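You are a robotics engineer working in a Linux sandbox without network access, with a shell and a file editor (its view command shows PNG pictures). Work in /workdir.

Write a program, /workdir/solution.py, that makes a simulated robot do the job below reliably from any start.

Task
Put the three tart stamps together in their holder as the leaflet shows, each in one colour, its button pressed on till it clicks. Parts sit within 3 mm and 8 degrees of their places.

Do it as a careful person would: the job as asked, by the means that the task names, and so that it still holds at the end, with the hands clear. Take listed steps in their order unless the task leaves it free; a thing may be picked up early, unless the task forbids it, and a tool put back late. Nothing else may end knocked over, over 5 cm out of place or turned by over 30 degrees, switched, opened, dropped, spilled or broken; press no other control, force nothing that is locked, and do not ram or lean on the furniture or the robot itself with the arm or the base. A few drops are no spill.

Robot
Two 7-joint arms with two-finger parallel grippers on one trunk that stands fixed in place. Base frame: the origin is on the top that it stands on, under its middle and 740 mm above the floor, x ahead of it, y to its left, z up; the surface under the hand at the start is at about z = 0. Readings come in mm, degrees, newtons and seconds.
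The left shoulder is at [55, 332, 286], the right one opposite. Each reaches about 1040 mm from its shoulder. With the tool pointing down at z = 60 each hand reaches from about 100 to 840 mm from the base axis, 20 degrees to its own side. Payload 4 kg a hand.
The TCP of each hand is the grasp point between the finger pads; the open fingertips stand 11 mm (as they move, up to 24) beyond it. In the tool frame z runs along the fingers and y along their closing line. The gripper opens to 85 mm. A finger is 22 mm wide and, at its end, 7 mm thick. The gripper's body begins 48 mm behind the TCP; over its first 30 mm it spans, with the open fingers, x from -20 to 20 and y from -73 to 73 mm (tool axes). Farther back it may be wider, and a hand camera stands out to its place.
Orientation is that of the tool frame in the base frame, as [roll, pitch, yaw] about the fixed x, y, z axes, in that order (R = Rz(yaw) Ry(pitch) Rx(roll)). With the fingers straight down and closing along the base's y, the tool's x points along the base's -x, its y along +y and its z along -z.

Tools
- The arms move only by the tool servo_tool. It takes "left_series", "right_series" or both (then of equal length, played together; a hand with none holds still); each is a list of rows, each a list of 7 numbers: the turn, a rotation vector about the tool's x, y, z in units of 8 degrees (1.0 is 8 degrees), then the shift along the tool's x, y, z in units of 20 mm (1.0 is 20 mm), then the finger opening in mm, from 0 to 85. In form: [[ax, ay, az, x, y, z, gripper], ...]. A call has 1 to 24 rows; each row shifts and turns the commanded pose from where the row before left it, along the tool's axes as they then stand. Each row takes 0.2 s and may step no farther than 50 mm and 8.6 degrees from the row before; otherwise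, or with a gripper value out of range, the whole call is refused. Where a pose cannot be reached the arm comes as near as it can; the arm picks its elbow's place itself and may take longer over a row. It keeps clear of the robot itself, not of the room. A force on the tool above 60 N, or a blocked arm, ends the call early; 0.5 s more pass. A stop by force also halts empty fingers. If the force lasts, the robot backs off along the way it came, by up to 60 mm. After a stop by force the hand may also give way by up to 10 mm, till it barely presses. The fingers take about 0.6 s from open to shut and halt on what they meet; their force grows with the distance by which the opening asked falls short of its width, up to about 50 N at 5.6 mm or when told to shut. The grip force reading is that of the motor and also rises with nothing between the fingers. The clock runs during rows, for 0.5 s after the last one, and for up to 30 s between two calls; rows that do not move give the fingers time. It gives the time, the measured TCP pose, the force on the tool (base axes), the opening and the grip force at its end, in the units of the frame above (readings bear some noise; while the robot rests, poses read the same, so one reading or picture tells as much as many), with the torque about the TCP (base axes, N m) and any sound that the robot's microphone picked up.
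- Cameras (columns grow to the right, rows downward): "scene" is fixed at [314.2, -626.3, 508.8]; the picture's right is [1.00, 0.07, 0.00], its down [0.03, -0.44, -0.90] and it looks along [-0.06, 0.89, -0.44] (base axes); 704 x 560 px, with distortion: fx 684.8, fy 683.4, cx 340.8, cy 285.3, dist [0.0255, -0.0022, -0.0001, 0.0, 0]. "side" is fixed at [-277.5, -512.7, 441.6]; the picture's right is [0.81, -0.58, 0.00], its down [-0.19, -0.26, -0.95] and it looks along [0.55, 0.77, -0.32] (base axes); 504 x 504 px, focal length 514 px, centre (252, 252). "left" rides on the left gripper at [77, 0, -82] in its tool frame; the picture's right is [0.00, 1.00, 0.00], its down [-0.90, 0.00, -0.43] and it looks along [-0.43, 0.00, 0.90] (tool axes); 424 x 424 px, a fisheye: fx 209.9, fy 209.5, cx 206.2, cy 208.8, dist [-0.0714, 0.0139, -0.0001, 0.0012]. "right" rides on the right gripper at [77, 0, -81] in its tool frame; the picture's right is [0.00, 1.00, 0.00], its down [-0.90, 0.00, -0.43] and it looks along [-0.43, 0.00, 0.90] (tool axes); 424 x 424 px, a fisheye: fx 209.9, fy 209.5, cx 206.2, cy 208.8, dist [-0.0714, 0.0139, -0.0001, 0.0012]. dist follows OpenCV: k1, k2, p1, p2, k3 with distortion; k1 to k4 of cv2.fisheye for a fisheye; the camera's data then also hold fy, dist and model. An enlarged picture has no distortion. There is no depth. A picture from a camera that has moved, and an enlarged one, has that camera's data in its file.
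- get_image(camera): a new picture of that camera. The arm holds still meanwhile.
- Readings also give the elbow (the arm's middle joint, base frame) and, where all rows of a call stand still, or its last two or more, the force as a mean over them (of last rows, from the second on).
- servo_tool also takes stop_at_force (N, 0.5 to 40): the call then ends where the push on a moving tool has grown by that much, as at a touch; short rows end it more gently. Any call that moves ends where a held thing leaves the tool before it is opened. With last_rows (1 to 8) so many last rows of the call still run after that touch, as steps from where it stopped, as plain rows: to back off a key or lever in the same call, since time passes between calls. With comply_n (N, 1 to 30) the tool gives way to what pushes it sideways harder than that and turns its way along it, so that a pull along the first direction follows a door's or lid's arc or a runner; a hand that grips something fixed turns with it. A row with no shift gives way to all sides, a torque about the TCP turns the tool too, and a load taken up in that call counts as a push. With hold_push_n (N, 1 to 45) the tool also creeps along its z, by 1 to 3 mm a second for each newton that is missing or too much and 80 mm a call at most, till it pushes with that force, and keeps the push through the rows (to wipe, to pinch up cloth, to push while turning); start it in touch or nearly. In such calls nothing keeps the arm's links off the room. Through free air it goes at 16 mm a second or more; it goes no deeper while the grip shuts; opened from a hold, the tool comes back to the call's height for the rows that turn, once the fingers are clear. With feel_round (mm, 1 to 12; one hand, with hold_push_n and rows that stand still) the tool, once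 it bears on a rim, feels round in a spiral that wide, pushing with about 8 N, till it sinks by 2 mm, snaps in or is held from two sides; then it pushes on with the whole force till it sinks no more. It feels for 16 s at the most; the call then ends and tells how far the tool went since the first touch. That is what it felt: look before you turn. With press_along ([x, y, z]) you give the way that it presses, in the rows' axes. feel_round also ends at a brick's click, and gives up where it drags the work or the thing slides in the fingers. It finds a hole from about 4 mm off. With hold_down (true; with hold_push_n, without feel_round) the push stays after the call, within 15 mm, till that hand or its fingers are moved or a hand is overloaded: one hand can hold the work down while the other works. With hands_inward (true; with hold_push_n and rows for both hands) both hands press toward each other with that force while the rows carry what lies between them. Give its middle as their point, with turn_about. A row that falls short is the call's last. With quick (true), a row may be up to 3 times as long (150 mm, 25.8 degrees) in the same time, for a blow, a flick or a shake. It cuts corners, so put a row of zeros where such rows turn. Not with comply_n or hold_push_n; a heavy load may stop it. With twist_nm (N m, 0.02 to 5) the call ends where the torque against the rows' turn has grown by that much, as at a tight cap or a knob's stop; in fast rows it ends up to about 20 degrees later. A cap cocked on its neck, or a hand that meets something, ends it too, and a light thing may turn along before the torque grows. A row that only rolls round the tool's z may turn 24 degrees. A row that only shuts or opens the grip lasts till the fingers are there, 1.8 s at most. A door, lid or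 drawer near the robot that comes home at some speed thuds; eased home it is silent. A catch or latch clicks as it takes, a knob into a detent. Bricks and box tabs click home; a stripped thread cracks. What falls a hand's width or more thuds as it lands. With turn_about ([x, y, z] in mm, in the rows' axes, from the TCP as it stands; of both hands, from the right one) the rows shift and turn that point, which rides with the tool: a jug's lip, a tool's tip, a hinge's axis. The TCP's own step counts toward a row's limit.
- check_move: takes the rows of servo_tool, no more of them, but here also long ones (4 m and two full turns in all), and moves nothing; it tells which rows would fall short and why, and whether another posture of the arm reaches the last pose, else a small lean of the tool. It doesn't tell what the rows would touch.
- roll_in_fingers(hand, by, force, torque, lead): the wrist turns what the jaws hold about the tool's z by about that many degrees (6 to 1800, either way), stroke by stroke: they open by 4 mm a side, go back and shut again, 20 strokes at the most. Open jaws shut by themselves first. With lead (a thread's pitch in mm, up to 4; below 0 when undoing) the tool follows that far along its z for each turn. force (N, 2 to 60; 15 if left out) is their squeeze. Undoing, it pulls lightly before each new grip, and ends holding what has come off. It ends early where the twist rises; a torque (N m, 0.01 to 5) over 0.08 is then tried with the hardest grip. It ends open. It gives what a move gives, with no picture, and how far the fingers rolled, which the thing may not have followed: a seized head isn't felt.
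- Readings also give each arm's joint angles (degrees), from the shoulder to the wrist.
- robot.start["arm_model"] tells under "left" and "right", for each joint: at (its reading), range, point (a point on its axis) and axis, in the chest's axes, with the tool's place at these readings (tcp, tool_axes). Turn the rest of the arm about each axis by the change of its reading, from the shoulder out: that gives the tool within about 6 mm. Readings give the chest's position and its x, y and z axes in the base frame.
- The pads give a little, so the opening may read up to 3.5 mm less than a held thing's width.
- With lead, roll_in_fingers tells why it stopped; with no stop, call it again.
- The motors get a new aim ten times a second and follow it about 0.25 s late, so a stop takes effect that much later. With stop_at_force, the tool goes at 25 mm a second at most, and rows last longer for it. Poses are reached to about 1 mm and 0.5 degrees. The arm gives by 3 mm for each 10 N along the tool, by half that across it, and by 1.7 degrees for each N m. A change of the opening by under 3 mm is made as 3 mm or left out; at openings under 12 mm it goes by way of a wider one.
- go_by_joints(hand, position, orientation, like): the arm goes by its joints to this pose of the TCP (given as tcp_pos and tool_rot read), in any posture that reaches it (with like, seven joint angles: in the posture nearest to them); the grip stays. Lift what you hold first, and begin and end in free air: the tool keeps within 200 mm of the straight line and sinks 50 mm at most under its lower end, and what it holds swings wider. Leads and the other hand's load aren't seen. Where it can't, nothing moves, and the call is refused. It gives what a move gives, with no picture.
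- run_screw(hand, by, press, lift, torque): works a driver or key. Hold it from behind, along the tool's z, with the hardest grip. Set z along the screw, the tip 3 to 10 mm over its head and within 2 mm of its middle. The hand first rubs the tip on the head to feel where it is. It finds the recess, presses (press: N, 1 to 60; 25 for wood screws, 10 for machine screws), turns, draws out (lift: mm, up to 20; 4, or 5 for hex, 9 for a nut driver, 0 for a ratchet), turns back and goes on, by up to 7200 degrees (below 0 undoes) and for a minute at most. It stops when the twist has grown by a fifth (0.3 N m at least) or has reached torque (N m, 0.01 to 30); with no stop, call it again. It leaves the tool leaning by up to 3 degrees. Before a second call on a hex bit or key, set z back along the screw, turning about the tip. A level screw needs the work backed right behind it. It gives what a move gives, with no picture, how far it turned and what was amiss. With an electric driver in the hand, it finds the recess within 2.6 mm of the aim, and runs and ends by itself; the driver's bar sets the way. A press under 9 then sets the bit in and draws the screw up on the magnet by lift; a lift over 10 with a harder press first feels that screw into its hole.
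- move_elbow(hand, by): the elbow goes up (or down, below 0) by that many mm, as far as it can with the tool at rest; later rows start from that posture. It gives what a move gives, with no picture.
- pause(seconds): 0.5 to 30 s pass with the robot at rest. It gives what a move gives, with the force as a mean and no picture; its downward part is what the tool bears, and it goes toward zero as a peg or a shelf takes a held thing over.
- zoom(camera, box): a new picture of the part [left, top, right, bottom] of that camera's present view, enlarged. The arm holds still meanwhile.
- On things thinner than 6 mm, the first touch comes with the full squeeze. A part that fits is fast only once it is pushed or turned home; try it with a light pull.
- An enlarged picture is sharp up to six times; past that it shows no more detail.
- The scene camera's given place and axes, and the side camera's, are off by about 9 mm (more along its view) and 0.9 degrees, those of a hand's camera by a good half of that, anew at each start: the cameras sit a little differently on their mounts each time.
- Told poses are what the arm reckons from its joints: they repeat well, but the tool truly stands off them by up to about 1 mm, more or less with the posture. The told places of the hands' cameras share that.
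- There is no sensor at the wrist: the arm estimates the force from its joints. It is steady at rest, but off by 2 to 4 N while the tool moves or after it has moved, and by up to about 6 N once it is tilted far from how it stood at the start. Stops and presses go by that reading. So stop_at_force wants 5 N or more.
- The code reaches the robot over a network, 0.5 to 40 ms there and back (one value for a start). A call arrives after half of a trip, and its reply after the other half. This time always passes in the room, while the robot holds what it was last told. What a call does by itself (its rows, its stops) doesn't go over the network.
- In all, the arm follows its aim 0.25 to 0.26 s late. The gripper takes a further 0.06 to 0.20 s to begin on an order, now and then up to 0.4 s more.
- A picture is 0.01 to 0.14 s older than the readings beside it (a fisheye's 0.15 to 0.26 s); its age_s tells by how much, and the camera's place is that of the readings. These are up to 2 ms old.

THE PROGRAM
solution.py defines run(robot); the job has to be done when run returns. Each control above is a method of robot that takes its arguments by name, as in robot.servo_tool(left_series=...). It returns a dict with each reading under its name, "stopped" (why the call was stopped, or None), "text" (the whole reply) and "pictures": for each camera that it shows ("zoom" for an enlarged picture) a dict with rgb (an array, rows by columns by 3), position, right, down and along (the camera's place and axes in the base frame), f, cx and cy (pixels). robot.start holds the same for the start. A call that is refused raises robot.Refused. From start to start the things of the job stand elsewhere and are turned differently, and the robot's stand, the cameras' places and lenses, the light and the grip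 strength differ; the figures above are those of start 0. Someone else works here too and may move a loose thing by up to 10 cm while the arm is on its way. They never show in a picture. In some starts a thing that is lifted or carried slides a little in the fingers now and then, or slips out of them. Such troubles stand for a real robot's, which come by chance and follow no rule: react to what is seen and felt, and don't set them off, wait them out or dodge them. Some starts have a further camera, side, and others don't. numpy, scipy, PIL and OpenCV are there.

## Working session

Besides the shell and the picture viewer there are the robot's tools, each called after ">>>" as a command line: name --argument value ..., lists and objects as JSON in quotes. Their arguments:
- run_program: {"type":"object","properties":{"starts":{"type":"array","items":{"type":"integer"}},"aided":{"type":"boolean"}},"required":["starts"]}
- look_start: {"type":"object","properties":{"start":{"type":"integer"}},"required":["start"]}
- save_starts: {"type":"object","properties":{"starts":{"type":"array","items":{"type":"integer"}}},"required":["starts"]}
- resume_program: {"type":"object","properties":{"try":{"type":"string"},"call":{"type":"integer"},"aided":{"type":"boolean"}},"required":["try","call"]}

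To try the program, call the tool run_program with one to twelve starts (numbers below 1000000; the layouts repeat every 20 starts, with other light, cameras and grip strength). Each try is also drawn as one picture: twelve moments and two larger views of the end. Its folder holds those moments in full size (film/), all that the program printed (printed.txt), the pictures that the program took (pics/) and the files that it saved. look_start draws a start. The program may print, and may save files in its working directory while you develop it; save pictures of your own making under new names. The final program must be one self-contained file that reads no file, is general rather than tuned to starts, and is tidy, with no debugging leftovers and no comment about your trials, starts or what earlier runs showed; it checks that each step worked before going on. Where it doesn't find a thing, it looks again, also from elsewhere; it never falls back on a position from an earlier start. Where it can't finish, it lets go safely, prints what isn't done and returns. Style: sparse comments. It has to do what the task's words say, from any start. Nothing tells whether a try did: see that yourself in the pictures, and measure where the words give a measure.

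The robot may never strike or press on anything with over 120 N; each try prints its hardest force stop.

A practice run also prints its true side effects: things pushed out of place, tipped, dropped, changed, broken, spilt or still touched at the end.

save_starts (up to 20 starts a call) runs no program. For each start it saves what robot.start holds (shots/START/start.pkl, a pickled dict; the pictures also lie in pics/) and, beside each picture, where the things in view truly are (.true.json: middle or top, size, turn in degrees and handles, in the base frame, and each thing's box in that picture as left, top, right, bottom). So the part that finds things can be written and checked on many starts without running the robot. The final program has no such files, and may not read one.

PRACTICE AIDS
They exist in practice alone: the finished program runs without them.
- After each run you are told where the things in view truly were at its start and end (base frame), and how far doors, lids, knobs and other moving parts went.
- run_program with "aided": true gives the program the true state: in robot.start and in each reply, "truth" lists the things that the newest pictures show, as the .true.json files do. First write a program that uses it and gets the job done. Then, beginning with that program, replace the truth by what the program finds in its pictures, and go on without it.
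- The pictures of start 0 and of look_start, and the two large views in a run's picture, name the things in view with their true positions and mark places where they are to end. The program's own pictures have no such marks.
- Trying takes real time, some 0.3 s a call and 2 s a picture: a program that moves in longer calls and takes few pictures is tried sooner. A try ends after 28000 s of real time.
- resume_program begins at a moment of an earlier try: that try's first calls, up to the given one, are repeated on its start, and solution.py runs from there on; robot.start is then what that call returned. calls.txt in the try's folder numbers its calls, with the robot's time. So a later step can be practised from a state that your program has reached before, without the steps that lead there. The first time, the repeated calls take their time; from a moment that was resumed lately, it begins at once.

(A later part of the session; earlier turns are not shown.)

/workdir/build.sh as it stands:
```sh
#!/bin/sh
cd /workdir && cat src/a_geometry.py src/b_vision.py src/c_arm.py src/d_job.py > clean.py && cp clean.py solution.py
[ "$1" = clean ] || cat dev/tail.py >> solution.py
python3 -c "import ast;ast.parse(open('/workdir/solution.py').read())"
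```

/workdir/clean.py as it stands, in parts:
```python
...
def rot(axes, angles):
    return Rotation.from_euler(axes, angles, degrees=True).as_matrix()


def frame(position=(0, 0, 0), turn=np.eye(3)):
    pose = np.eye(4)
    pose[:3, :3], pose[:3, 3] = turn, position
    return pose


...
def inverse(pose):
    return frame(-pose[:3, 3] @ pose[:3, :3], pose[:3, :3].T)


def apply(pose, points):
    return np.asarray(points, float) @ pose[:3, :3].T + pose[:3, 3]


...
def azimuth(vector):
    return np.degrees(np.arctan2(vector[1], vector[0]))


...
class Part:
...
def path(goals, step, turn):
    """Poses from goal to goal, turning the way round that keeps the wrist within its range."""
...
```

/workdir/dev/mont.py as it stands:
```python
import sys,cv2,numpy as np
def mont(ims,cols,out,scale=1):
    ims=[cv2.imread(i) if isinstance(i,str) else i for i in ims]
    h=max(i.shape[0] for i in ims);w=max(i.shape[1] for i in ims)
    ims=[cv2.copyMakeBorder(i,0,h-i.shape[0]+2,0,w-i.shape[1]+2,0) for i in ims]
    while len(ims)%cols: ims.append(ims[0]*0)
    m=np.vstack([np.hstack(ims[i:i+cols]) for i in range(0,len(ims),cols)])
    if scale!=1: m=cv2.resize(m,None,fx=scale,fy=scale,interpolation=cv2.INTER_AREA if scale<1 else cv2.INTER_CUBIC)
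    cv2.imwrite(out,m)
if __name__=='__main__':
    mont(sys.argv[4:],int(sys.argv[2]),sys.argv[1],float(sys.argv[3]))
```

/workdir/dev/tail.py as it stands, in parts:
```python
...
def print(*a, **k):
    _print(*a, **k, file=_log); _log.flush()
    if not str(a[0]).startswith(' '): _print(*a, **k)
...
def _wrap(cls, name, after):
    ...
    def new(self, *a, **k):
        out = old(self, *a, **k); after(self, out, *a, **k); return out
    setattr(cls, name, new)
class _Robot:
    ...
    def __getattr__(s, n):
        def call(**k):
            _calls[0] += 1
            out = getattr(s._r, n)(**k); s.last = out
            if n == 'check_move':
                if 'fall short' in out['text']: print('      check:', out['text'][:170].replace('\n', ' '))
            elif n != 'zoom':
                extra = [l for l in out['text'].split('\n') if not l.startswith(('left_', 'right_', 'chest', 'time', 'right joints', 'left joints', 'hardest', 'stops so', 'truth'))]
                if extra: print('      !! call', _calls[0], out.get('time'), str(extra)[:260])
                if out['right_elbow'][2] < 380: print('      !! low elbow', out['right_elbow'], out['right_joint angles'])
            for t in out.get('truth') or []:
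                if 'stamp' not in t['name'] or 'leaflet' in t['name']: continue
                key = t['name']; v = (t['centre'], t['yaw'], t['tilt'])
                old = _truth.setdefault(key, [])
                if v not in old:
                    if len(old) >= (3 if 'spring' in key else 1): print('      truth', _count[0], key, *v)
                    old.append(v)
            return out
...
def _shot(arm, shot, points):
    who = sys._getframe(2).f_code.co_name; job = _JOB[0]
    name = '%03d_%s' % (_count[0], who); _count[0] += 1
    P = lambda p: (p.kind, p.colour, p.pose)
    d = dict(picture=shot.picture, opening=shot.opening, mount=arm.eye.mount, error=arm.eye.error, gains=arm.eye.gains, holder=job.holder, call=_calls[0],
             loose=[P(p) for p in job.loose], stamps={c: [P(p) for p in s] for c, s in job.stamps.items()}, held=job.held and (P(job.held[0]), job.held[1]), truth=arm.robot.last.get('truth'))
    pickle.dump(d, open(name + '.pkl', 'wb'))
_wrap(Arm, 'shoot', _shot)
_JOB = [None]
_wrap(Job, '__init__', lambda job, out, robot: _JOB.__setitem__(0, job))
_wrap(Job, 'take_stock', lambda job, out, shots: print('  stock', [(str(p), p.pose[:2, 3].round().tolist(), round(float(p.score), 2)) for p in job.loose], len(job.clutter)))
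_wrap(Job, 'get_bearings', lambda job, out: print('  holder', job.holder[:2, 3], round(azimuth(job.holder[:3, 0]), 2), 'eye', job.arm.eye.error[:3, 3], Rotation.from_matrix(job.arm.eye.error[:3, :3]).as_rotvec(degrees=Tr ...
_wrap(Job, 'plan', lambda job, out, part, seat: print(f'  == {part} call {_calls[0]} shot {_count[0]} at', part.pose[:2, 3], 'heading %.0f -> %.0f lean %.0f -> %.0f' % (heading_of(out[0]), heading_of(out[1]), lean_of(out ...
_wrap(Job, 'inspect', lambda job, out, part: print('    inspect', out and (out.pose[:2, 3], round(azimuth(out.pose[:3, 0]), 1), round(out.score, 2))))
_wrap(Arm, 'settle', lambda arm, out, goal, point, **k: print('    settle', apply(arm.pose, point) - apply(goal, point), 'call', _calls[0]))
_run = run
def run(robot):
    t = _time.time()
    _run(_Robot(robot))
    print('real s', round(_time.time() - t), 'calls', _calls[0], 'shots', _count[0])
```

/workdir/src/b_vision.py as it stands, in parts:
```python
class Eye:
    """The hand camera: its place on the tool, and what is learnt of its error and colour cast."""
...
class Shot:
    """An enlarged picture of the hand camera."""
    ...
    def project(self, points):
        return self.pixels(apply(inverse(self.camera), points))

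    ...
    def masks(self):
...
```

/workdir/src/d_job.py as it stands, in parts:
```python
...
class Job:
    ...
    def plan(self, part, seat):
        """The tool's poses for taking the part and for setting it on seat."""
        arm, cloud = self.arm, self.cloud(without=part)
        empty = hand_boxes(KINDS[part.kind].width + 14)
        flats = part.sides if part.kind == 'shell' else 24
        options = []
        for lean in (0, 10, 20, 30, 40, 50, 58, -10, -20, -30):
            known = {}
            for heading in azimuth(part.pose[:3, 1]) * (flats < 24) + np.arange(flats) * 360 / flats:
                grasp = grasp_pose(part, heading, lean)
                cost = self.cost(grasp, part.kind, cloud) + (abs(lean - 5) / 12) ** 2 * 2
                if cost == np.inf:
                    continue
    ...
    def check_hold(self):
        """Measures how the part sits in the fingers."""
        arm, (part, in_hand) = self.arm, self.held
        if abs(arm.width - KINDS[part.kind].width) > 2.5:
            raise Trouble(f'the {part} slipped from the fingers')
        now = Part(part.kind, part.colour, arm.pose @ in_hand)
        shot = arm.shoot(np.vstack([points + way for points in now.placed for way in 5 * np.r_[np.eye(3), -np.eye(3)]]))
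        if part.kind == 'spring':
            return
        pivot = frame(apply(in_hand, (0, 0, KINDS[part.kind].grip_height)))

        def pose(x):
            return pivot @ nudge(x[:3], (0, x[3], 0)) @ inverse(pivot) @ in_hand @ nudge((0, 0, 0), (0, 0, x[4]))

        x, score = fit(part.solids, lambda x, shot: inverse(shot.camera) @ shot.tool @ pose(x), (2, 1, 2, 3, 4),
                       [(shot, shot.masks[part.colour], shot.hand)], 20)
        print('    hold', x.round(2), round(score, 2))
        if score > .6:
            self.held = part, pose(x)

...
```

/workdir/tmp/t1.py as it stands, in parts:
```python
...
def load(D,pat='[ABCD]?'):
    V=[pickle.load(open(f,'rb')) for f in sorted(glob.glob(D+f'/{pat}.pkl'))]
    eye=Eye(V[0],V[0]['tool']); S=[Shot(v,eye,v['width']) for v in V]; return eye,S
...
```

View /workdir/tmp/a.png

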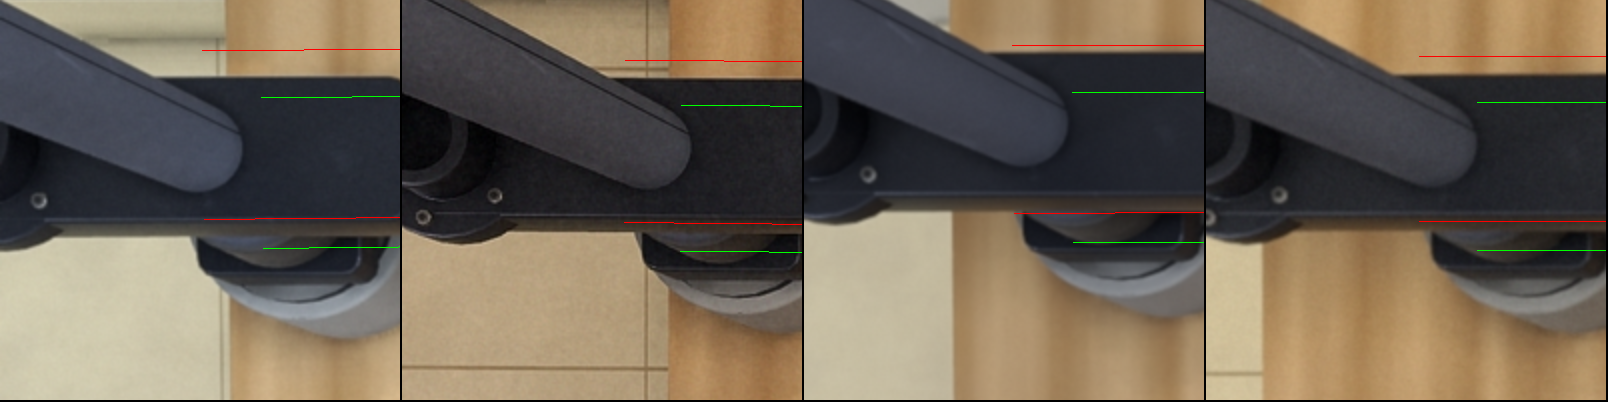

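>>> run_program --starts '[41]' --aided true

```text
start 41: the program ran to its end; ended at 187 s after 146 calls; force stops 0; side effects: none; picture: runs/011_start41/film.png
truly, at the start (base frame, mm): yellow stamp plunger middle [282.0, 296.0, 34.0], turned 87.0 degrees; yellow stamp shell middle [461.0, -37.0, 17.0], turned -173.0 degrees; stamp spring middle [266.0, 370.0, 11.0], turned 0.0 degrees; green stamp plunger middle [188.0, 298.0, 34.0], turned 77.0 degrees; green stamp shell middle [423.0, 101.0, 17.0], turned -121.0 degrees; stamp spring middle [485.0, 32.0, 11.0], turned -67.0 degrees; orange stamp plunger middle [200.0, 180.0, 34.0], turned -50.0 degrees; orange stamp shell middle [376.0, -31.0, 17.0], turned 125.0 degrees; stamp spring middle [138.0, 104.0, 11.0], turned -161.0 degrees; yellow stamp button middle [176.0, 94.0, 10.0], turned 1.0 degrees; green stamp button middle [424.0, 189.0, 10.0], turned 87.0 degrees; orange stamp button middle [332.0, 415.0, 10.0], turned -2.0 degrees; tart stamp leaflet middle [611.0, 52.0, 133.0], turned -89.0 degrees; brass thumb nut middle [370.0, -147.0, 9.0], turned -90.0 degrees; bearing block middle [280.0, -154.0, 15.0], turned -90.0 degrees; brass thumb nut middle [370.0, -205.0, 9.0], turned -90.0 degrees
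truly, at the end (base frame, mm): yellow stamp plunger middle [300.0, 212.0, 46.0], turned 87.0 degrees; yellow stamp shell middle [461.0, -37.0, 17.0], turned -173.0 degrees; stamp spring middle [266.0, 370.0, 11.0], turned 0.0 degrees; green stamp plunger middle [300.0, 139.0, 46.0], turned 90.0 degrees; green stamp shell middle [423.0, 101.0, 17.0], turned -121.0 degrees; stamp spring middle [485.0, 32.0, 11.0], turned -67.0 degrees; orange stamp plunger middle [300.0, 68.0, 46.0], turned -30.0 degrees; orange stamp shell middle [376.0, -31.0, 17.0], turned 125.0 degrees; stamp spring middle [138.0, 104.0, 11.0], turned -161.0 degrees; yellow stamp button middle [176.0, 94.0, 10.0], turned 1.0 degrees; green stamp button middle [424.0, 189.0, 10.0], turned 87.0 degrees; orange stamp button middle [332.0, 415.0, 10.0], turned -2.0 degrees; bearing block middle [280.0, -154.0, 15.0], turned -90.0 degrees; brass thumb nut middle [370.0, -147.0, 9.0], turned -90.0 degrees; bearing block middle [280.0, -206.0, 15.0], turned -90.0 degrees; brass thumb nut middle [370.0, -205.0, 9.0], turned -90.0 degrees
yellow shell: the yellow shell cannot be reached
yellow shell: the yellow shell cannot be reached
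yellow shell: the yellow shell cannot be reached
Not done: the yellow shell is not in place
real s 162 calls 146 shots 51
```

```bash
cd /workdir && cut -c1-210 runs/011_start41/log.txt | grep -v "^  stock" | head -70; cat > tmp/rp.py <<'E'
import sys,glob,pickle,time,os; sys.path.insert(0,'/workdir/dev')
exec(''.join(open('/workdir/src/'+f).read() for f in sorted(os.listdir('/workdir/src'))))
from mont import mont
np.set_printoptions(precision=2,suppress=True,linewidth=170)
LENS=pickle.load(open('/workdir/shots/0/start.pkl','rb'))
def L(f):
    d=pickle.load(open(f,'rb')); eye=Eye.__new__(Eye); eye.mount,eye.error,eye.gains=d['mount'],d['error'],d['gains']
    return d,Shot(d['picture'],eye,d['opening'])
def files(run,pat='*'): return sorted(glob.glob(f'/workdir/runs/{run}/[0-9][0-9][0-9]_{pat}.pkl'))
def paint(s):
    im=np.zeros_like(s.rgb)
    for k,c in (('wood',(60,80,100)),('steel',(255,120,0)),('white',(255,255,255)),('yellow',(0,255,255)),('green',(0,200,0)),('orange',(0,90,255))): im[s.masks[k]]=c
    im[s.hand]//=2
    return im
def draw(s,solids,im=None,c=(255,0,0)):
    im=s.rgb[...,::-1].copy() if im is None else im
    for q in solids: cv2.polylines(im,[cv2.convexHull(np.round(s.project(q)*16).astype(np.int32))],True,c,1,cv2.LINE_AA,4)
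    return im
def label(im,t): cv2.putText(im,t,(4,16),0,.55,(0,0,0),3); cv2.putText(im,t,(4,16),0,.55,(255,255,255),1); return im
def sheet(run,lo,hi,cols=6,scale=.7,out='/workdir/tmp/a.png'):
    ims=[]
    for f in files(run):
        if lo<=int(os.path.basename(f)[:3])<hi:
            d,s=L(f); ims.append(label(s.rgb[...,::-1].copy(),os.path.basename(f)[:-4]))
    mont(ims,cols,out,scale)
if __name__=='__main__': sheet(sys.argv[1],int(sys.argv[2]),int(sys.argv[3]),*[eval(a) for a in sys.argv[4:]])
E
python3 tmp/rp.py 011_start41 8 26
```

```text
  holder [300.29 139.87] -0.02 eye [-4.35 -1.25 -0.19] [0.38 0.1  0.08]
  == yellow plunger call 25 shot 13 at [282.14 296.95] heading 15 -> 15 lean 10 -> 10
    inspect (array([281.53, 295.95]), np.float64(-0.5), 1.0)
    settle [-0.38  0.18 -0.09] call 34
      truth 14 yellow stamp plunger [282.0, 296.0, 34.0] 88.0 0
      truth 14 yellow stamp plunger [282.0, 296.0, 144.0] 88.0 0
      truth 14 yellow stamp plunger [252.0, 199.0, 145.0] 88.0 0
    hold [ 1.02 -0.33 -1.42 -0.83 -0.11] 1.0
    sight [-0.29  0.07 -0.03] 1.0
      truth 16 yellow stamp plunger [299.0, 212.0, 141.0] 88.0 1
      truth 16 yellow stamp plunger [299.0, 212.0, 53.0] 88.0 1
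      truth 16 yellow stamp plunger [300.0, 212.0, 54.0] 88.0 1
    settle [ 0.24  0.19 -0.49] call 43
      !! call 44 62.9 ["stopped in row 12 (right hand): the force on the tool changed by as much as was asked; the commanded pose now lies on the row's line, as far along as the tool got"]
      truth 16 yellow stamp plunger [300.0, 212.0, 47.0] 87.0 1
    touch True 1.81 [0.14 0.69] [-0.9 -0.1  1.7]
      truth 16 yellow stamp plunger [300.0, 212.0, 46.0] 87.0 0
    sight [-0.4   0.13  0.09] 0.89
  == green plunger call 51 shot 17 at [188.39 299.6 ] heading 105 -> 118 lean 10 -> 10
    inspect (array([188.27, 298.19]), np.float64(76.7), 1.0)
    settle [ 0.13 -1.06  0.82] call 60
      truth 18 green stamp plunger [188.0, 299.0, 147.0] 77.0 0
      truth 18 green stamp plunger [322.0, 96.0, 151.0] 90.0 0
    hold [-0.4  -0.52  0.25 -1.1  -0.41] 1.0
    sight [-0.08  0.05 -0.02] 1.0
      truth 20 green stamp plunger [300.0, 140.0, 148.0] 91.0 1
      truth 20 green stamp plunger [300.0, 140.0, 56.0] 91.0 1
    settle [ 0.05 -0.22  0.34] call 68
      !! call 69 95.5 ["stopped in row 12 (right hand): the force on the tool changed by as much as was asked; the commanded pose now lies on the row's line, as far along as the tool got"]
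      truth 20 green stamp plunger [300.0, 140.0, 49.0] 91.0 1
    touch True 2.24 [ 0.26 -0.07] [-1.9 -1.2  0. ]
      truth 20 green stamp plunger [300.0, 139.0, 46.0] 90.0 0
    sight [-0.26 -0.76  0.09] 1.0
  == orange plunger call 76 shot 21 at [200.26 181.45] heading 15 -> 33 lean 0 -> 0
    inspect (array([199.86, 179.98]), np.float64(40.4), 0.94)
    settle [ 0.25 -0.01  0.1 ] call 84
      truth 22 orange stamp plunger [200.0, 180.0, 34.0] -49.0 0
      truth 22 orange stamp plunger [200.0, 180.0, 139.0] -49.0 0
      truth 22 orange stamp plunger [278.0, 53.0, 143.0] -31.0 0
    hold [ 0.54 -0.41 -0.3  -0.81  0.1 ] 0.76
      truth 23 orange stamp plunger [278.0, 54.0, 143.0] -31.0 0
    sight [-0.38 -0.03  0.08] 1.0
      truth 24 orange stamp plunger [300.0, 67.0, 139.0] -30.0 1
      truth 24 orange stamp plunger [300.0, 67.0, 56.0] -30.0 1
      truth 24 orange stamp plunger [300.0, 68.0, 55.0] -30.0 1
      truth 24 orange stamp plunger [300.0, 67.0, 55.0] -30.0 1
    settle [ 0.07 -0.63 -0.19] call 95
      truth 24 orange stamp plunger [300.0, 67.0, 47.0] -30.0 1
    touch False 0.41 [-0.39 -0.04] [-0.5 -1.9  6.6]
      truth 24 orange stamp plunger [300.0, 68.0, 46.0] -30.0 0
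    sight [-0.75 -0.33 -0.06] 0.99
yellow shell: the yellow shell cannot be reached
yellow shell: the yellow shell cannot be reached
yellow shell: the yellow shell cannot be reached
Not done: the yellow shell is not in place
real s 162 calls 146 shots 51
```

View /workdir/tmp/a.png

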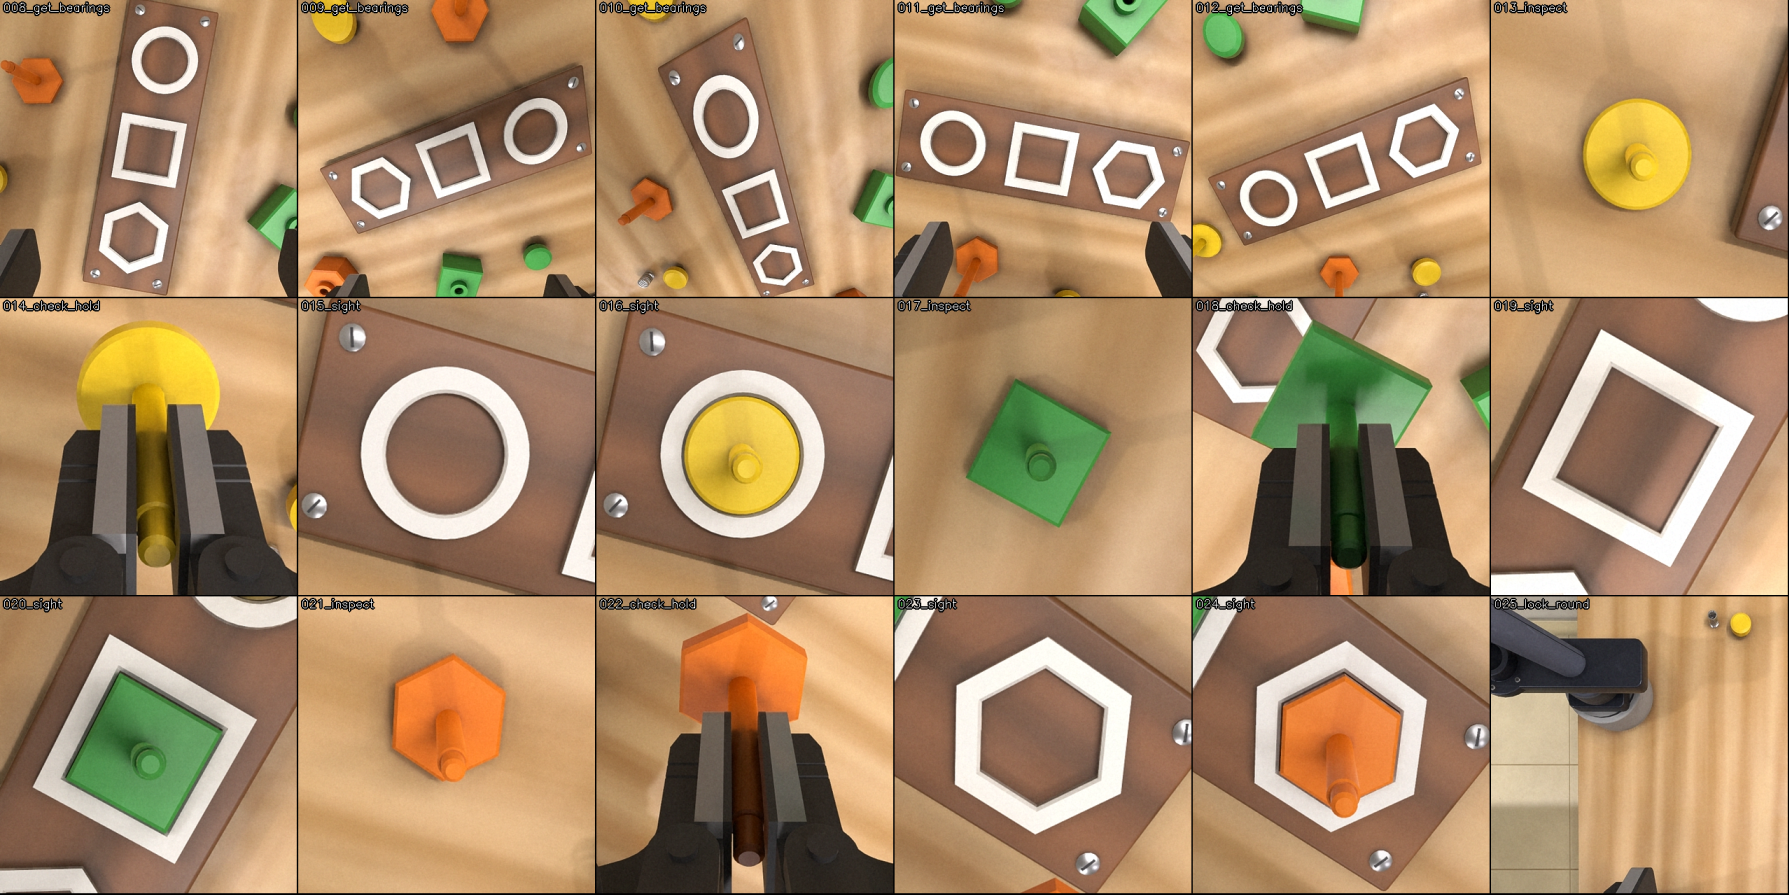

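```bash
cd /workdir && python3 - <<'E'
s=open('src/d_job.py').read()
s=s.replace("flats = part.sides if part.kind == 'shell' else 24","flats = part.sides if part.kind == 'shell' and part.sides else 24")
s=s.replace("""        if score > .6:
            self.held = part, pose(x)""","""        if score > .6 and (np.abs(x[:3]).max() > 2.5 or np.abs(x[3:]).max() > 3):
            self.held = part, pose(x)""")
open('src/d_job.py','w').write(s)
s=open('dev/tail.py').read()
a=s.index("            for t in out.get('truth')"); b=s.index("            return out")
s=s[:a]+'''            job = _JOB[0]
            if job is None or 'right_tcp_pos' not in out: return out
            T = frame(out['right_tcp_pos'], rot('xyz', out['right_tool_rot']))
            for t in out.get('truth') or []:
                if 'stamp' not in t['name'] or 'leaflet' in t['name']: continue
                c = np.array(t['centre']); rel = apply(inverse(T), c)
                if job.held and job.held[0].kind in t['name'] and np.linalg.norm(rel) < 45 and ('spring' in t['name'] or job.held[0].colour in t['name']):
                    v = np.r_[rel - Part(job.held[0].kind, job.held[0].colour, job.held[1]).middle, t['tilt'] / 2]
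                    if np.abs(v - _truth.get('held', 0)).max() > 1.7:
                        print('      ** in hand off by', v[:3].round(1), 'tilt', t['tilt'], 'call', _calls[0], 'tcp', T[:3, 3].round(), 'w', out['right_width']); _truth['held'] = v
                    continue
                old = _truth.setdefault(t['name'], [])
                v = np.r_[c, t['tilt'] / 2]
                if not any(np.abs(v - o).max() < 2.5 for o in old):
                    if len(old) >= (3 if 'spring' in t['name'] else 1): print('      truth', t['name'], t['centre'], t['yaw'], t['tilt'], 'call', _calls[0], 'tcp', T[:3, 3].round())
                    old.append(v)
            if not job.held: _truth['held'] = 0
'''+s[b:]
s=s.replace("if extra: print(","if extra and 'as much as was asked' not in str(extra): print(")
s=s.replace("out and (out.pose[:2, 3], round(azimuth(out.pose[:3, 0]), 1), round(out.score, 2))","out and '%s %.1f %.2f' % (out.pose[:2, 3], azimuth(out.pose[:3, 0]), out.score)")
open('dev/tail.py','w').write(s)
E
./build.sh
```

```text
(no output)
```

>>> run_program --starts '[41,42,43]' --aided true

```text
start 41: the program ran to its end; ended at 319 s after 250 calls; force stops 0; side effects: none; picture: runs/012_start41/film.png
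truly, at the start (base frame, mm): yellow stamp plunger middle [282.0, 296.0, 34.0], turned 87.0 degrees; yellow stamp shell middle [461.0, -37.0, 17.0], turned -173.0 degrees; stamp spring middle [266.0, 370.0, 11.0], turned 0.0 degrees; green stamp plunger middle [188.0, 298.0, 34.0], turned 77.0 degrees; green stamp shell middle [423.0, 101.0, 17.0], turned -121.0 degrees; stamp spring middle [485.0, 32.0, 11.0], turned -67.0 degrees; orange stamp plunger middle [200.0, 180.0, 34.0], turned -50.0 degrees; orange stamp shell middle [376.0, -31.0, 17.0], turned 125.0 degrees; stamp spring middle [138.0, 104.0, 11.0], turned -161.0 degrees; yellow stamp button middle [176.0, 94.0, 10.0], turned 1.0 degrees; green stamp button middle [424.0, 189.0, 10.0], turned 87.0 degrees; orange stamp button middle [332.0, 415.0, 10.0], turned -2.0 degrees; tart stamp leaflet middle [611.0, 52.0, 133.0], turned -89.0 degrees; brass thumb nut middle [370.0, -147.0, 9.0], turned -90.0 degrees; bearing block middle [280.0, -154.0, 15.0], turned -90.0 degrees; brass thumb nut middle [370.0, -205.0, 9.0], turned -90.0 degrees
truly, at the end (base frame, mm): yellow stamp plunger middle [300.0, 213.0, 46.0], turned 88.0 degrees; yellow stamp shell middle [300.0, 213.0, 33.0], turned -153.0 degrees; stamp spring middle [266.0, 370.0, 11.0], turned 0.0 degrees; green stamp plunger middle [300.0, 140.0, 46.0], turned 90.0 degrees; green stamp shell middle [300.0, 141.0, 33.0], turned -90.0 degrees; stamp spring middle [485.0, 32.0, 11.0], turned -67.0 degrees; orange stamp plunger middle [300.0, 68.0, 46.0], turned -30.0 degrees; orange stamp shell middle [299.0, 68.0, 33.0], turned 149.0 degrees; stamp spring middle [138.0, 104.0, 11.0], turned -161.0 degrees; yellow stamp button middle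 [176.0, 94.0, 10.0], turned 1.0 degrees; green stamp button middle [424.0, 189.0, 10.0], turned 87.0 degrees; orange stamp button middle [332.0, 415.0, 10.0], turned -2.0 degrees; bearing block middle [280.0, -154.0, 15.0], turned -90.0 degrees; brass thumb nut middle [370.0, -147.0, 9.0], turned -90.0 degrees; bearing block middle [280.0, -206.0, 15.0], turned -90.0 degrees; brass thumb nut middle [370.0, -205.0, 9.0], turned -90.0 degrees
yellow spring: the steel spring cannot be reached
yellow spring: the steel spring cannot be reached
solution.py:378: RuntimeWarning: Mean of empty slice.
  if not shot.inside(np.argwhere(blob)[:, ::-1], 1).all() or shot.masks['wood'][around].mean() < .5:
  ret = ret.dtype.type(ret / rcount)
  return _methods._mean(a, axis=axis, dtype=dtype,
Not done: the yellow spring is not in place
real s 275 calls 250 shots 63

start 42: the program ran to its end; ended at 318 s after 300 calls; force stops 0; side effects: none; picture: runs/012_start42/film.png
truly, at the start (base frame, mm): yellow stamp plunger middle [283.0, 379.0, 34.0], turned 110.0 degrees; yellow stamp shell middle [503.0, -67.0, 17.0], turned -140.0 degrees; stamp spring middle [365.0, 204.0, 11.0], turned -129.0 degrees; green stamp plunger middle [352.0, 337.0, 34.0], turned -165.0 degrees; green stamp shell middle [345.0, -40.0, 17.0], turned 120.0 degrees; stamp spring middle [443.0, 201.0, 11.0], turned 151.0 degrees; orange stamp plunger middle [180.0, 143.0, 34.0], turned 7.0 degrees; orange stamp shell middle [129.0, 64.0, 17.0], turned -55.0 degrees; stamp spring middle [270.0, -22.0, 11.0], turned -175.0 degrees; yellow stamp button middle [390.0, 150.0, 10.0], turned -33.0 degrees; green stamp button middle [450.0, 251.0, 10.0], turned 117.0 degrees; orange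 stamp button middle [206.0, 39.0, 10.0], turned -63.0 degrees; brass thumb nut middle [370.0, -147.0, 9.0], turned -90.0 degrees; bearing block middle [280.0, -154.0, 15.0], turned -90.0 degrees; brass thumb nut middle [370.0, -205.0, 9.0], turned -90.0 degrees; bearing block middle [280.0, -206.0, 15.0], turned -90.0 degrees
truly, at the end (base frame, mm): yellow stamp plunger middle [301.0, 212.0, 46.0], turned 110.0 degrees; yellow stamp shell middle [301.0, 213.0, 33.0], turned -139.0 degrees; stamp spring middle [365.0, 204.0, 11.0], turned -129.0 degrees; green stamp plunger middle [300.0, 140.0, 46.0], turned 180.0 degrees; green stamp shell middle [300.0, 140.0, 33.0], turned -180.0 degrees; stamp spring middle [443.0, 201.0, 11.0], turned 151.0 degrees; orange stamp plunger middle [300.0, 68.0, 46.0], turned 30.0 degrees; orange stamp shell middle [300.0, 68.0, 33.0], turned -30.0 degrees; stamp spring middle [301.0, 212.0, 61.0], turned -174.0 degrees; yellow stamp button middle [390.0, 150.0, 10.0], turned -33.0 degrees; green stamp button middle [450.0, 251.0, 10.0], turned 117.0 degrees; orange stamp button middle [206.0, 39.0, 10.0], turned -63.0 degrees; bearing block middle [280.0, -154.0, 15.0], turned -90.0 degrees; brass thumb nut middle [370.0, -147.0, 9.0], turned -90.0 degrees; bearing block middle [280.0, -206.0, 15.0], turned -90.0 degrees; brass thumb nut middle [370.0, -205.0, 9.0], turned -90.0 degrees
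Not done: the green spring is not in place
real s 287 calls 300 shots 69

start 43: the program ran to its end; ended at 317 s after 244 calls; force stops 0; side effects: none; picture: runs/012_start43/film.png
truly, at the start (base frame, mm): yellow stamp plunger middle [155.0, 231.0, 34.0], turned -123.0 degrees; yellow stamp shell middle [197.0, 95.0, 17.0], turned -36.0 degrees; stamp spring middle [345.0, 64.0, 11.0], turned -21.0 degrees; green stamp plunger middle [396.0, 150.0, 34.0], turned 143.0 degrees; green stamp shell middle [409.0, 61.0, 17.0], turned 65.0 degrees; stamp spring middle [383.0, 230.0, 11.0], turned -19.0 degrees; orange stamp plunger middle [379.0, 361.0, 34.0], turned 117.0 degrees; orange stamp shell middle [173.0, -113.0, 17.0], turned 60.0 degrees; stamp spring middle [212.0, 28.0, 11.0], turned -157.0 degrees; yellow stamp button middle [453.0, -109.0, 10.0], turned -109.0 degrees; green stamp button middle [235.0, 232.0, 10.0], turned 130.0 degrees; orange stamp button middle [434.0, -23.0, 10.0], turned -63.0 degrees; tart stamp leaflet middle [619.0, 90.0, 133.0], turned -90.0 degrees; brass thumb nut middle [370.0, -197.0, 9.0], turned -90.0 degrees; bearing block middle [280.0, -204.0, 15.0], turned -90.0 degrees; brass thumb nut middle [370.0, -255.0, 9.0], turned -90.0 degrees
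truly, at the end (base frame, mm): yellow stamp plunger middle [300.0, 162.0, 46.0], turned -123.0 degrees; yellow stamp shell middle [299.0, 162.0, 33.0], turned -37.0 degrees; stamp spring middle [345.0, 64.0, 11.0], turned -21.0 degrees; green stamp plunger middle [300.0, 90.0, 46.0], turned 180.0 degrees; green stamp shell middle [300.0, 91.0, 33.0], turned 180.0 degrees; stamp spring middle [455.0, 230.0, 11.0], turned -21.0 degrees; orange stamp plunger middle [300.0, 17.0, 46.0], turned 150.0 degrees; orange stamp shell middle [300.0, 17.0, 33.0], turned 91.0 degrees; stamp spring middle [212.0, 28.0, 11.0], turned -157.0 degrees; yellow stamp button middle [453.0, -109.0, 10.0], turned -109.0 degrees; green stamp button middle [235.0, 232.0, 10.0], turned 130.0 degrees; orange stamp button middle [434.0, -23.0, 10.0], turned -63.0 degrees; bearing block middle [280.0, -204.0, 15.0], turned -90.0 degrees; brass thumb nut middle [370.0, -197.0, 9.0], turned -90.0 degrees; bearing block middle [280.0, -256.0, 15.0], turned -90.0 degrees; brass thumb nut middle [370.0, -255.0, 9.0], turned -90.0 degrees
yellow spring: the steel spring cannot be reached
yellow spring: the grip on the steel spring reads 0.0 mm
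yellow spring: the steel spring cannot be reached
Not done: the yellow spring is not in place
real s 268 calls 244 shots 66
```

```bash
cd /workdir; grep -v "^  stock\|settle" runs/012_start43/log.txt | cut -c1-170 | tail -n +2 | head -90; grep -h "stock" runs/012_start4[12]/log.txt | python3 -c "
import sys,re
for l in sys.stdin: print(re.findall(r\"spring', (\[.*?\], [\d.]+)\",l))"
```

```text
      check: right hand would fall short: row 1 (row 1: the arm would meet the robot's body; short by 8.0 mm and 1.0 degrees; another posture of the arm reaches the last 
  == yellow plunger call 26 shot 13 at [154.68 231.64] heading 75 -> 75 lean 0 -> 0
    inspect [154.71 231.18] 0.2 1.00
    hold [ 1.98  0.46 -1.51 -1.52 -0.3 ] 0.88
    sight [-0.08 -0.03 -0.19] 1.0
      ** in hand off by [ 0.8 -0.9 -1.8] tilt 0 call 43 tcp [301. 162.  78.] w 8.1
    touch True 1.2 [-0.01  0.08] [0.1 2.7 1.7]
      ** in hand off by [-0.6 -0.4  1.7] tilt 0 call 45 tcp [301. 163.  71.] w 21.6
      truth yellow stamp plunger [300.0, 162.0, 46.0] -124.0 0 call 46 tcp [301. 163. 129.]
    sight [-0.51  0.07  0.09] 0.7
  == green plunger call 51 shot 17 at [396.92 150.76] heading 0 -> 37 lean 0 -> 0
    inspect [396.68 150.53] 53.0 1.00
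    hold [ 0.41  0.97  0.88 -0.96  0.28] 0.82
    sight [ 0.09 -0.01 -0.02] 1.0
    touch True 0.1 [-0.65  0.1 ] [2.1 1.7 1.3]
      truth green stamp plunger [300.0, 90.0, 46.0] 180.0 0 call 72 tcp [301.  91. 128.]
    sight [-0.22  0.06 -0.06] 1.0
  == orange plunger call 77 shot 21 at [378.73 362.44] heading 75 -> 107 lean 20 -> 20
    inspect [378.95 361.6 ] 27.5 1.00
    hold [ 0.99  0.66 -0.61 -0.68 -0.46] 1.0
    sight [-0.05  0.12 -0.01] 1.0
    touch False -0.1 [0.1  0.19] [-0.9 -0.7  7.5]
      truth orange stamp plunger [300.0, 18.0, 46.0] 150.0 0 call 96 tcp [301.  14. 131.]
    sight [ 0.02  0.01 -0.06] 1.0
  == yellow shell call 101 shot 25 at [197.11  96.08] heading 60 -> 59 lean 0 -> 0
    inspect [197.49  95.49] 0.8 0.73
    hold [ 0.69  0.7   0.34 -1.34  0.43] 1.0
    sight [-0.28 -0.05  0.46] 0.74
    touch False 0.1 [-0.52  0.3 ] [0.4 1.1 3.2]
      ** in hand off by [-0.7 -0.5 -2.4] tilt 0 call 119 tcp [300. 162.  42.] w 55.7
      truth yellow stamp shell [299.0, 162.0, 33.0] -37.0 0 call 120 tcp [300. 162. 125.]
    sight [-0.99  0.5   0.26] 0.79
  == green shell call 125 shot 29 at [409.3   61.71] heading -25 -> 90 lean 0 -> 0
    inspect [408.47  61.51] 65.0 0.65
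    hold [ 1.28  0.63  0.41 -0.18 -0.02] 1.0
    sight [-0.59  0.06  0.14] 0.69
    touch True 28.7 [0.27 0.02] [-0.2  1.8  0. ]
      ** in hand off by [ 0.6 -0.3 28.7] tilt 0 call 146 tcp [300.  91.  74.] w 55.9
      truth green stamp shell [300.0, 91.0, 33.0] 180.0 0 call 147 tcp [299.  91. 124.]
    sight [-0.08  0.64 -0.46] 0.75
  == orange shell call 152 shot 33 at [ 172.92 -112.74] heading 59 -> 90 lean -10 -> -10
    inspect [ 173.66 -112.63] 29.5 0.81
    hold [-0.36  0.6   0.56 -0.49  0.06] 0.97
    sight [ 0.03 -0.32  0.27] 0.67
    touch False -0.1 [ 0.01 -0.16] [-0.8  0.3  8.6]
      truth orange stamp shell [300.0, 17.0, 33.0] 91.0 0 call 174 tcp [301.  20. 125.]
    sight [ 0.37 -0.84  0.23] 0.56
yellow spring: the steel spring cannot be reached
  == steel spring call 194 shot 45 at [212.54  27.83] heading 15 -> 15 lean -10 -> -10
    inspect None
  == steel spring call 200 shot 47 at [383.83 228.74] heading 30 -> 29 lean 10 -> 10
    inspect [383.2  229.64] -0.2 1.00
      truth stamp spring [455.0, 230.0, 11.0] -21.0 0 call 205 tcp [380. 229.  34.]
yellow spring: the grip on the steel spring reads 0.0 mm
yellow spring: the steel spring cannot be reached
Not done: the yellow spring is not in place
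real s 268 calls 244 shots 66
['[266.0, 371.0], 0.7', '[138.0, 105.0], 0.73', '[349.0, -256.0], 0.74', '[487.0, 33.0], 0.74']
['[267.0, 371.0], 0.68', '[138.0, 105.0], 0.71', '[348.0, -256.0], 0.73', '[487.0, 33.0], 0.75']
['[266.0, 371.0], 0.72', '[486.0, 33.0], 0.73', '[139.0, 104.0], 0.75']
['[366.0, 204.0], 0.81', '[271.0, -21.0], 0.86', '[443.0, 201.0], 0.88']
```

```bash
cd /workdir && grep -v "^  stock\|settle" runs/012_start42/log.txt | cut -c1-170 | tail -n 32; grep -h "touch\|hold " runs/012_start4[12]/log.txt | cut -c1-100
```

```text
  == steel spring call 201 shot 41 at [443.61 200.86] heading 45 -> 44 lean 20 -> 20
    inspect None
  == steel spring call 207 shot 43 at [443.58 200.87] heading 45 -> 44 lean 20 -> 20
    inspect None
  == steel spring call 213 shot 45 at [443.56 200.87] heading 45 -> 45 lean 20 -> 20
    inspect None
  == steel spring call 219 shot 47 at [443.59 200.9 ] heading 45 -> 45 lean 20 -> 20
    inspect None
  == steel spring call 225 shot 49 at [270.6  -20.89] heading 120 -> 121 lean -10 -> -10
    inspect [269.75 -21.38] 3.2 0.57
    sight [0.36 1.02 0.41] 0.91
    touch False -0.1 [0.72 0.21] [ 0.5 -1.8  3.9]
      truth stamp spring [301.0, 212.0, 61.0] -174.0 0 call 246 tcp [299. 215. 129.]
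    sight [ 0.42  0.83 -0.06] 0.87
  == steel spring call 251 shot 53 at [443.63 200.85] heading 45 -> 24 lean 20 -> 20
    inspect None
  == steel spring call 257 shot 55 at [443.64 200.76] heading 45 -> 26 lean 20 -> 20
    inspect None
  == steel spring call 263 shot 57 at [443.71 200.83] heading 45 -> 25 lean 20 -> 20
    inspect None
  == steel spring call 269 shot 59 at [443.62 200.81] heading 45 -> 27 lean 20 -> 20
    inspect None
  == steel spring call 275 shot 61 at [443.61 200.93] heading 45 -> 26 lean 20 -> 20
    inspect None
  == steel spring call 281 shot 63 at [443.65 200.81] heading 45 -> 26 lean 20 -> 20
    inspect None
  == steel spring call 287 shot 65 at [443.55 200.91] heading 45 -> 25 lean 20 -> 20
    inspect None
  == steel spring call 293 shot 67 at [443.66 200.85] heading 45 -> 26 lean 20 -> 20
    inspect None
Not done: the green spring is not in place
real s 287 calls 300 shots 69
    hold [ 1.1  -0.29 -1.31 -0.73  0.03] 1.0
    touch False -0.1 [0.23 0.54] [-0.1 -1.9  4.3]
    hold [-0.43 -0.61 -0.02 -1.15 -0.12] 0.95
    touch True 2.0 [0.25 0.39] [-2.1 -0.7 -0.1]
    hold [ 1.25 -0.48 -0.35 -0.85 -0.25] 0.77
    touch True 2.3 [-0.49 -0.07] [-1.1 -1.   0.8]
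    hold [-0.29 -0.42 -0.14  0.26  0.31] 1.0
    touch False 0.1 [0.22 1.03] [-0.6 -1.5  8.3]
    hold [-1.4  -0.42  2.21  0.03 -0.13] 1.0
    touch True 1.3 [0.48 0.82] [ 0.  -0.6  0.7]
    hold [-0.76 -0.38  0.31 -0.47 -0.08] 0.99
    touch False -0.1 [0.02 0.36] [-0.4 -0.6  4.5]
    hold [ 0.1  -0.41 -0.31 -0.58 -0.73] 0.93
    touch False 0.2 [0.63 0.5 ] [-2.1 -0.2  2.8]
    hold [ 0.82 -0.28 -0.57 -0.44 -0.11] 1.0
    touch True 1.8 [-0.33  0.49] [ 0.   0.  -1.7]
    hold [ 0.7  -0.2  -0.27 -1.01 -0.22] 0.73
    touch False 0.1 [-0.56  0.1 ] [ 0.7 -1.8  5.4]
    hold [ 0.33 -0.16 -0.02 -1.43  0.5 ] 0.96
    touch False 0.1 [0.1  0.62] [-0.1 -1.7  3.7]
    hold [ 2.32 -0.27  0.34  0.39 -0.36] 1.0
    touch True 29.2 [ 0.5  -0.24] [ 0.1  0.7 -0.1]
    hold [-0.06 -0.22  0.5   0.03 -0.05] 0.93
    touch False 0.1 [0.88 0.35] [-0.9 -0.5  4.6]
    touch False -0.1 [0.72 0.21] [ 0.5 -1.8  3.9]
```

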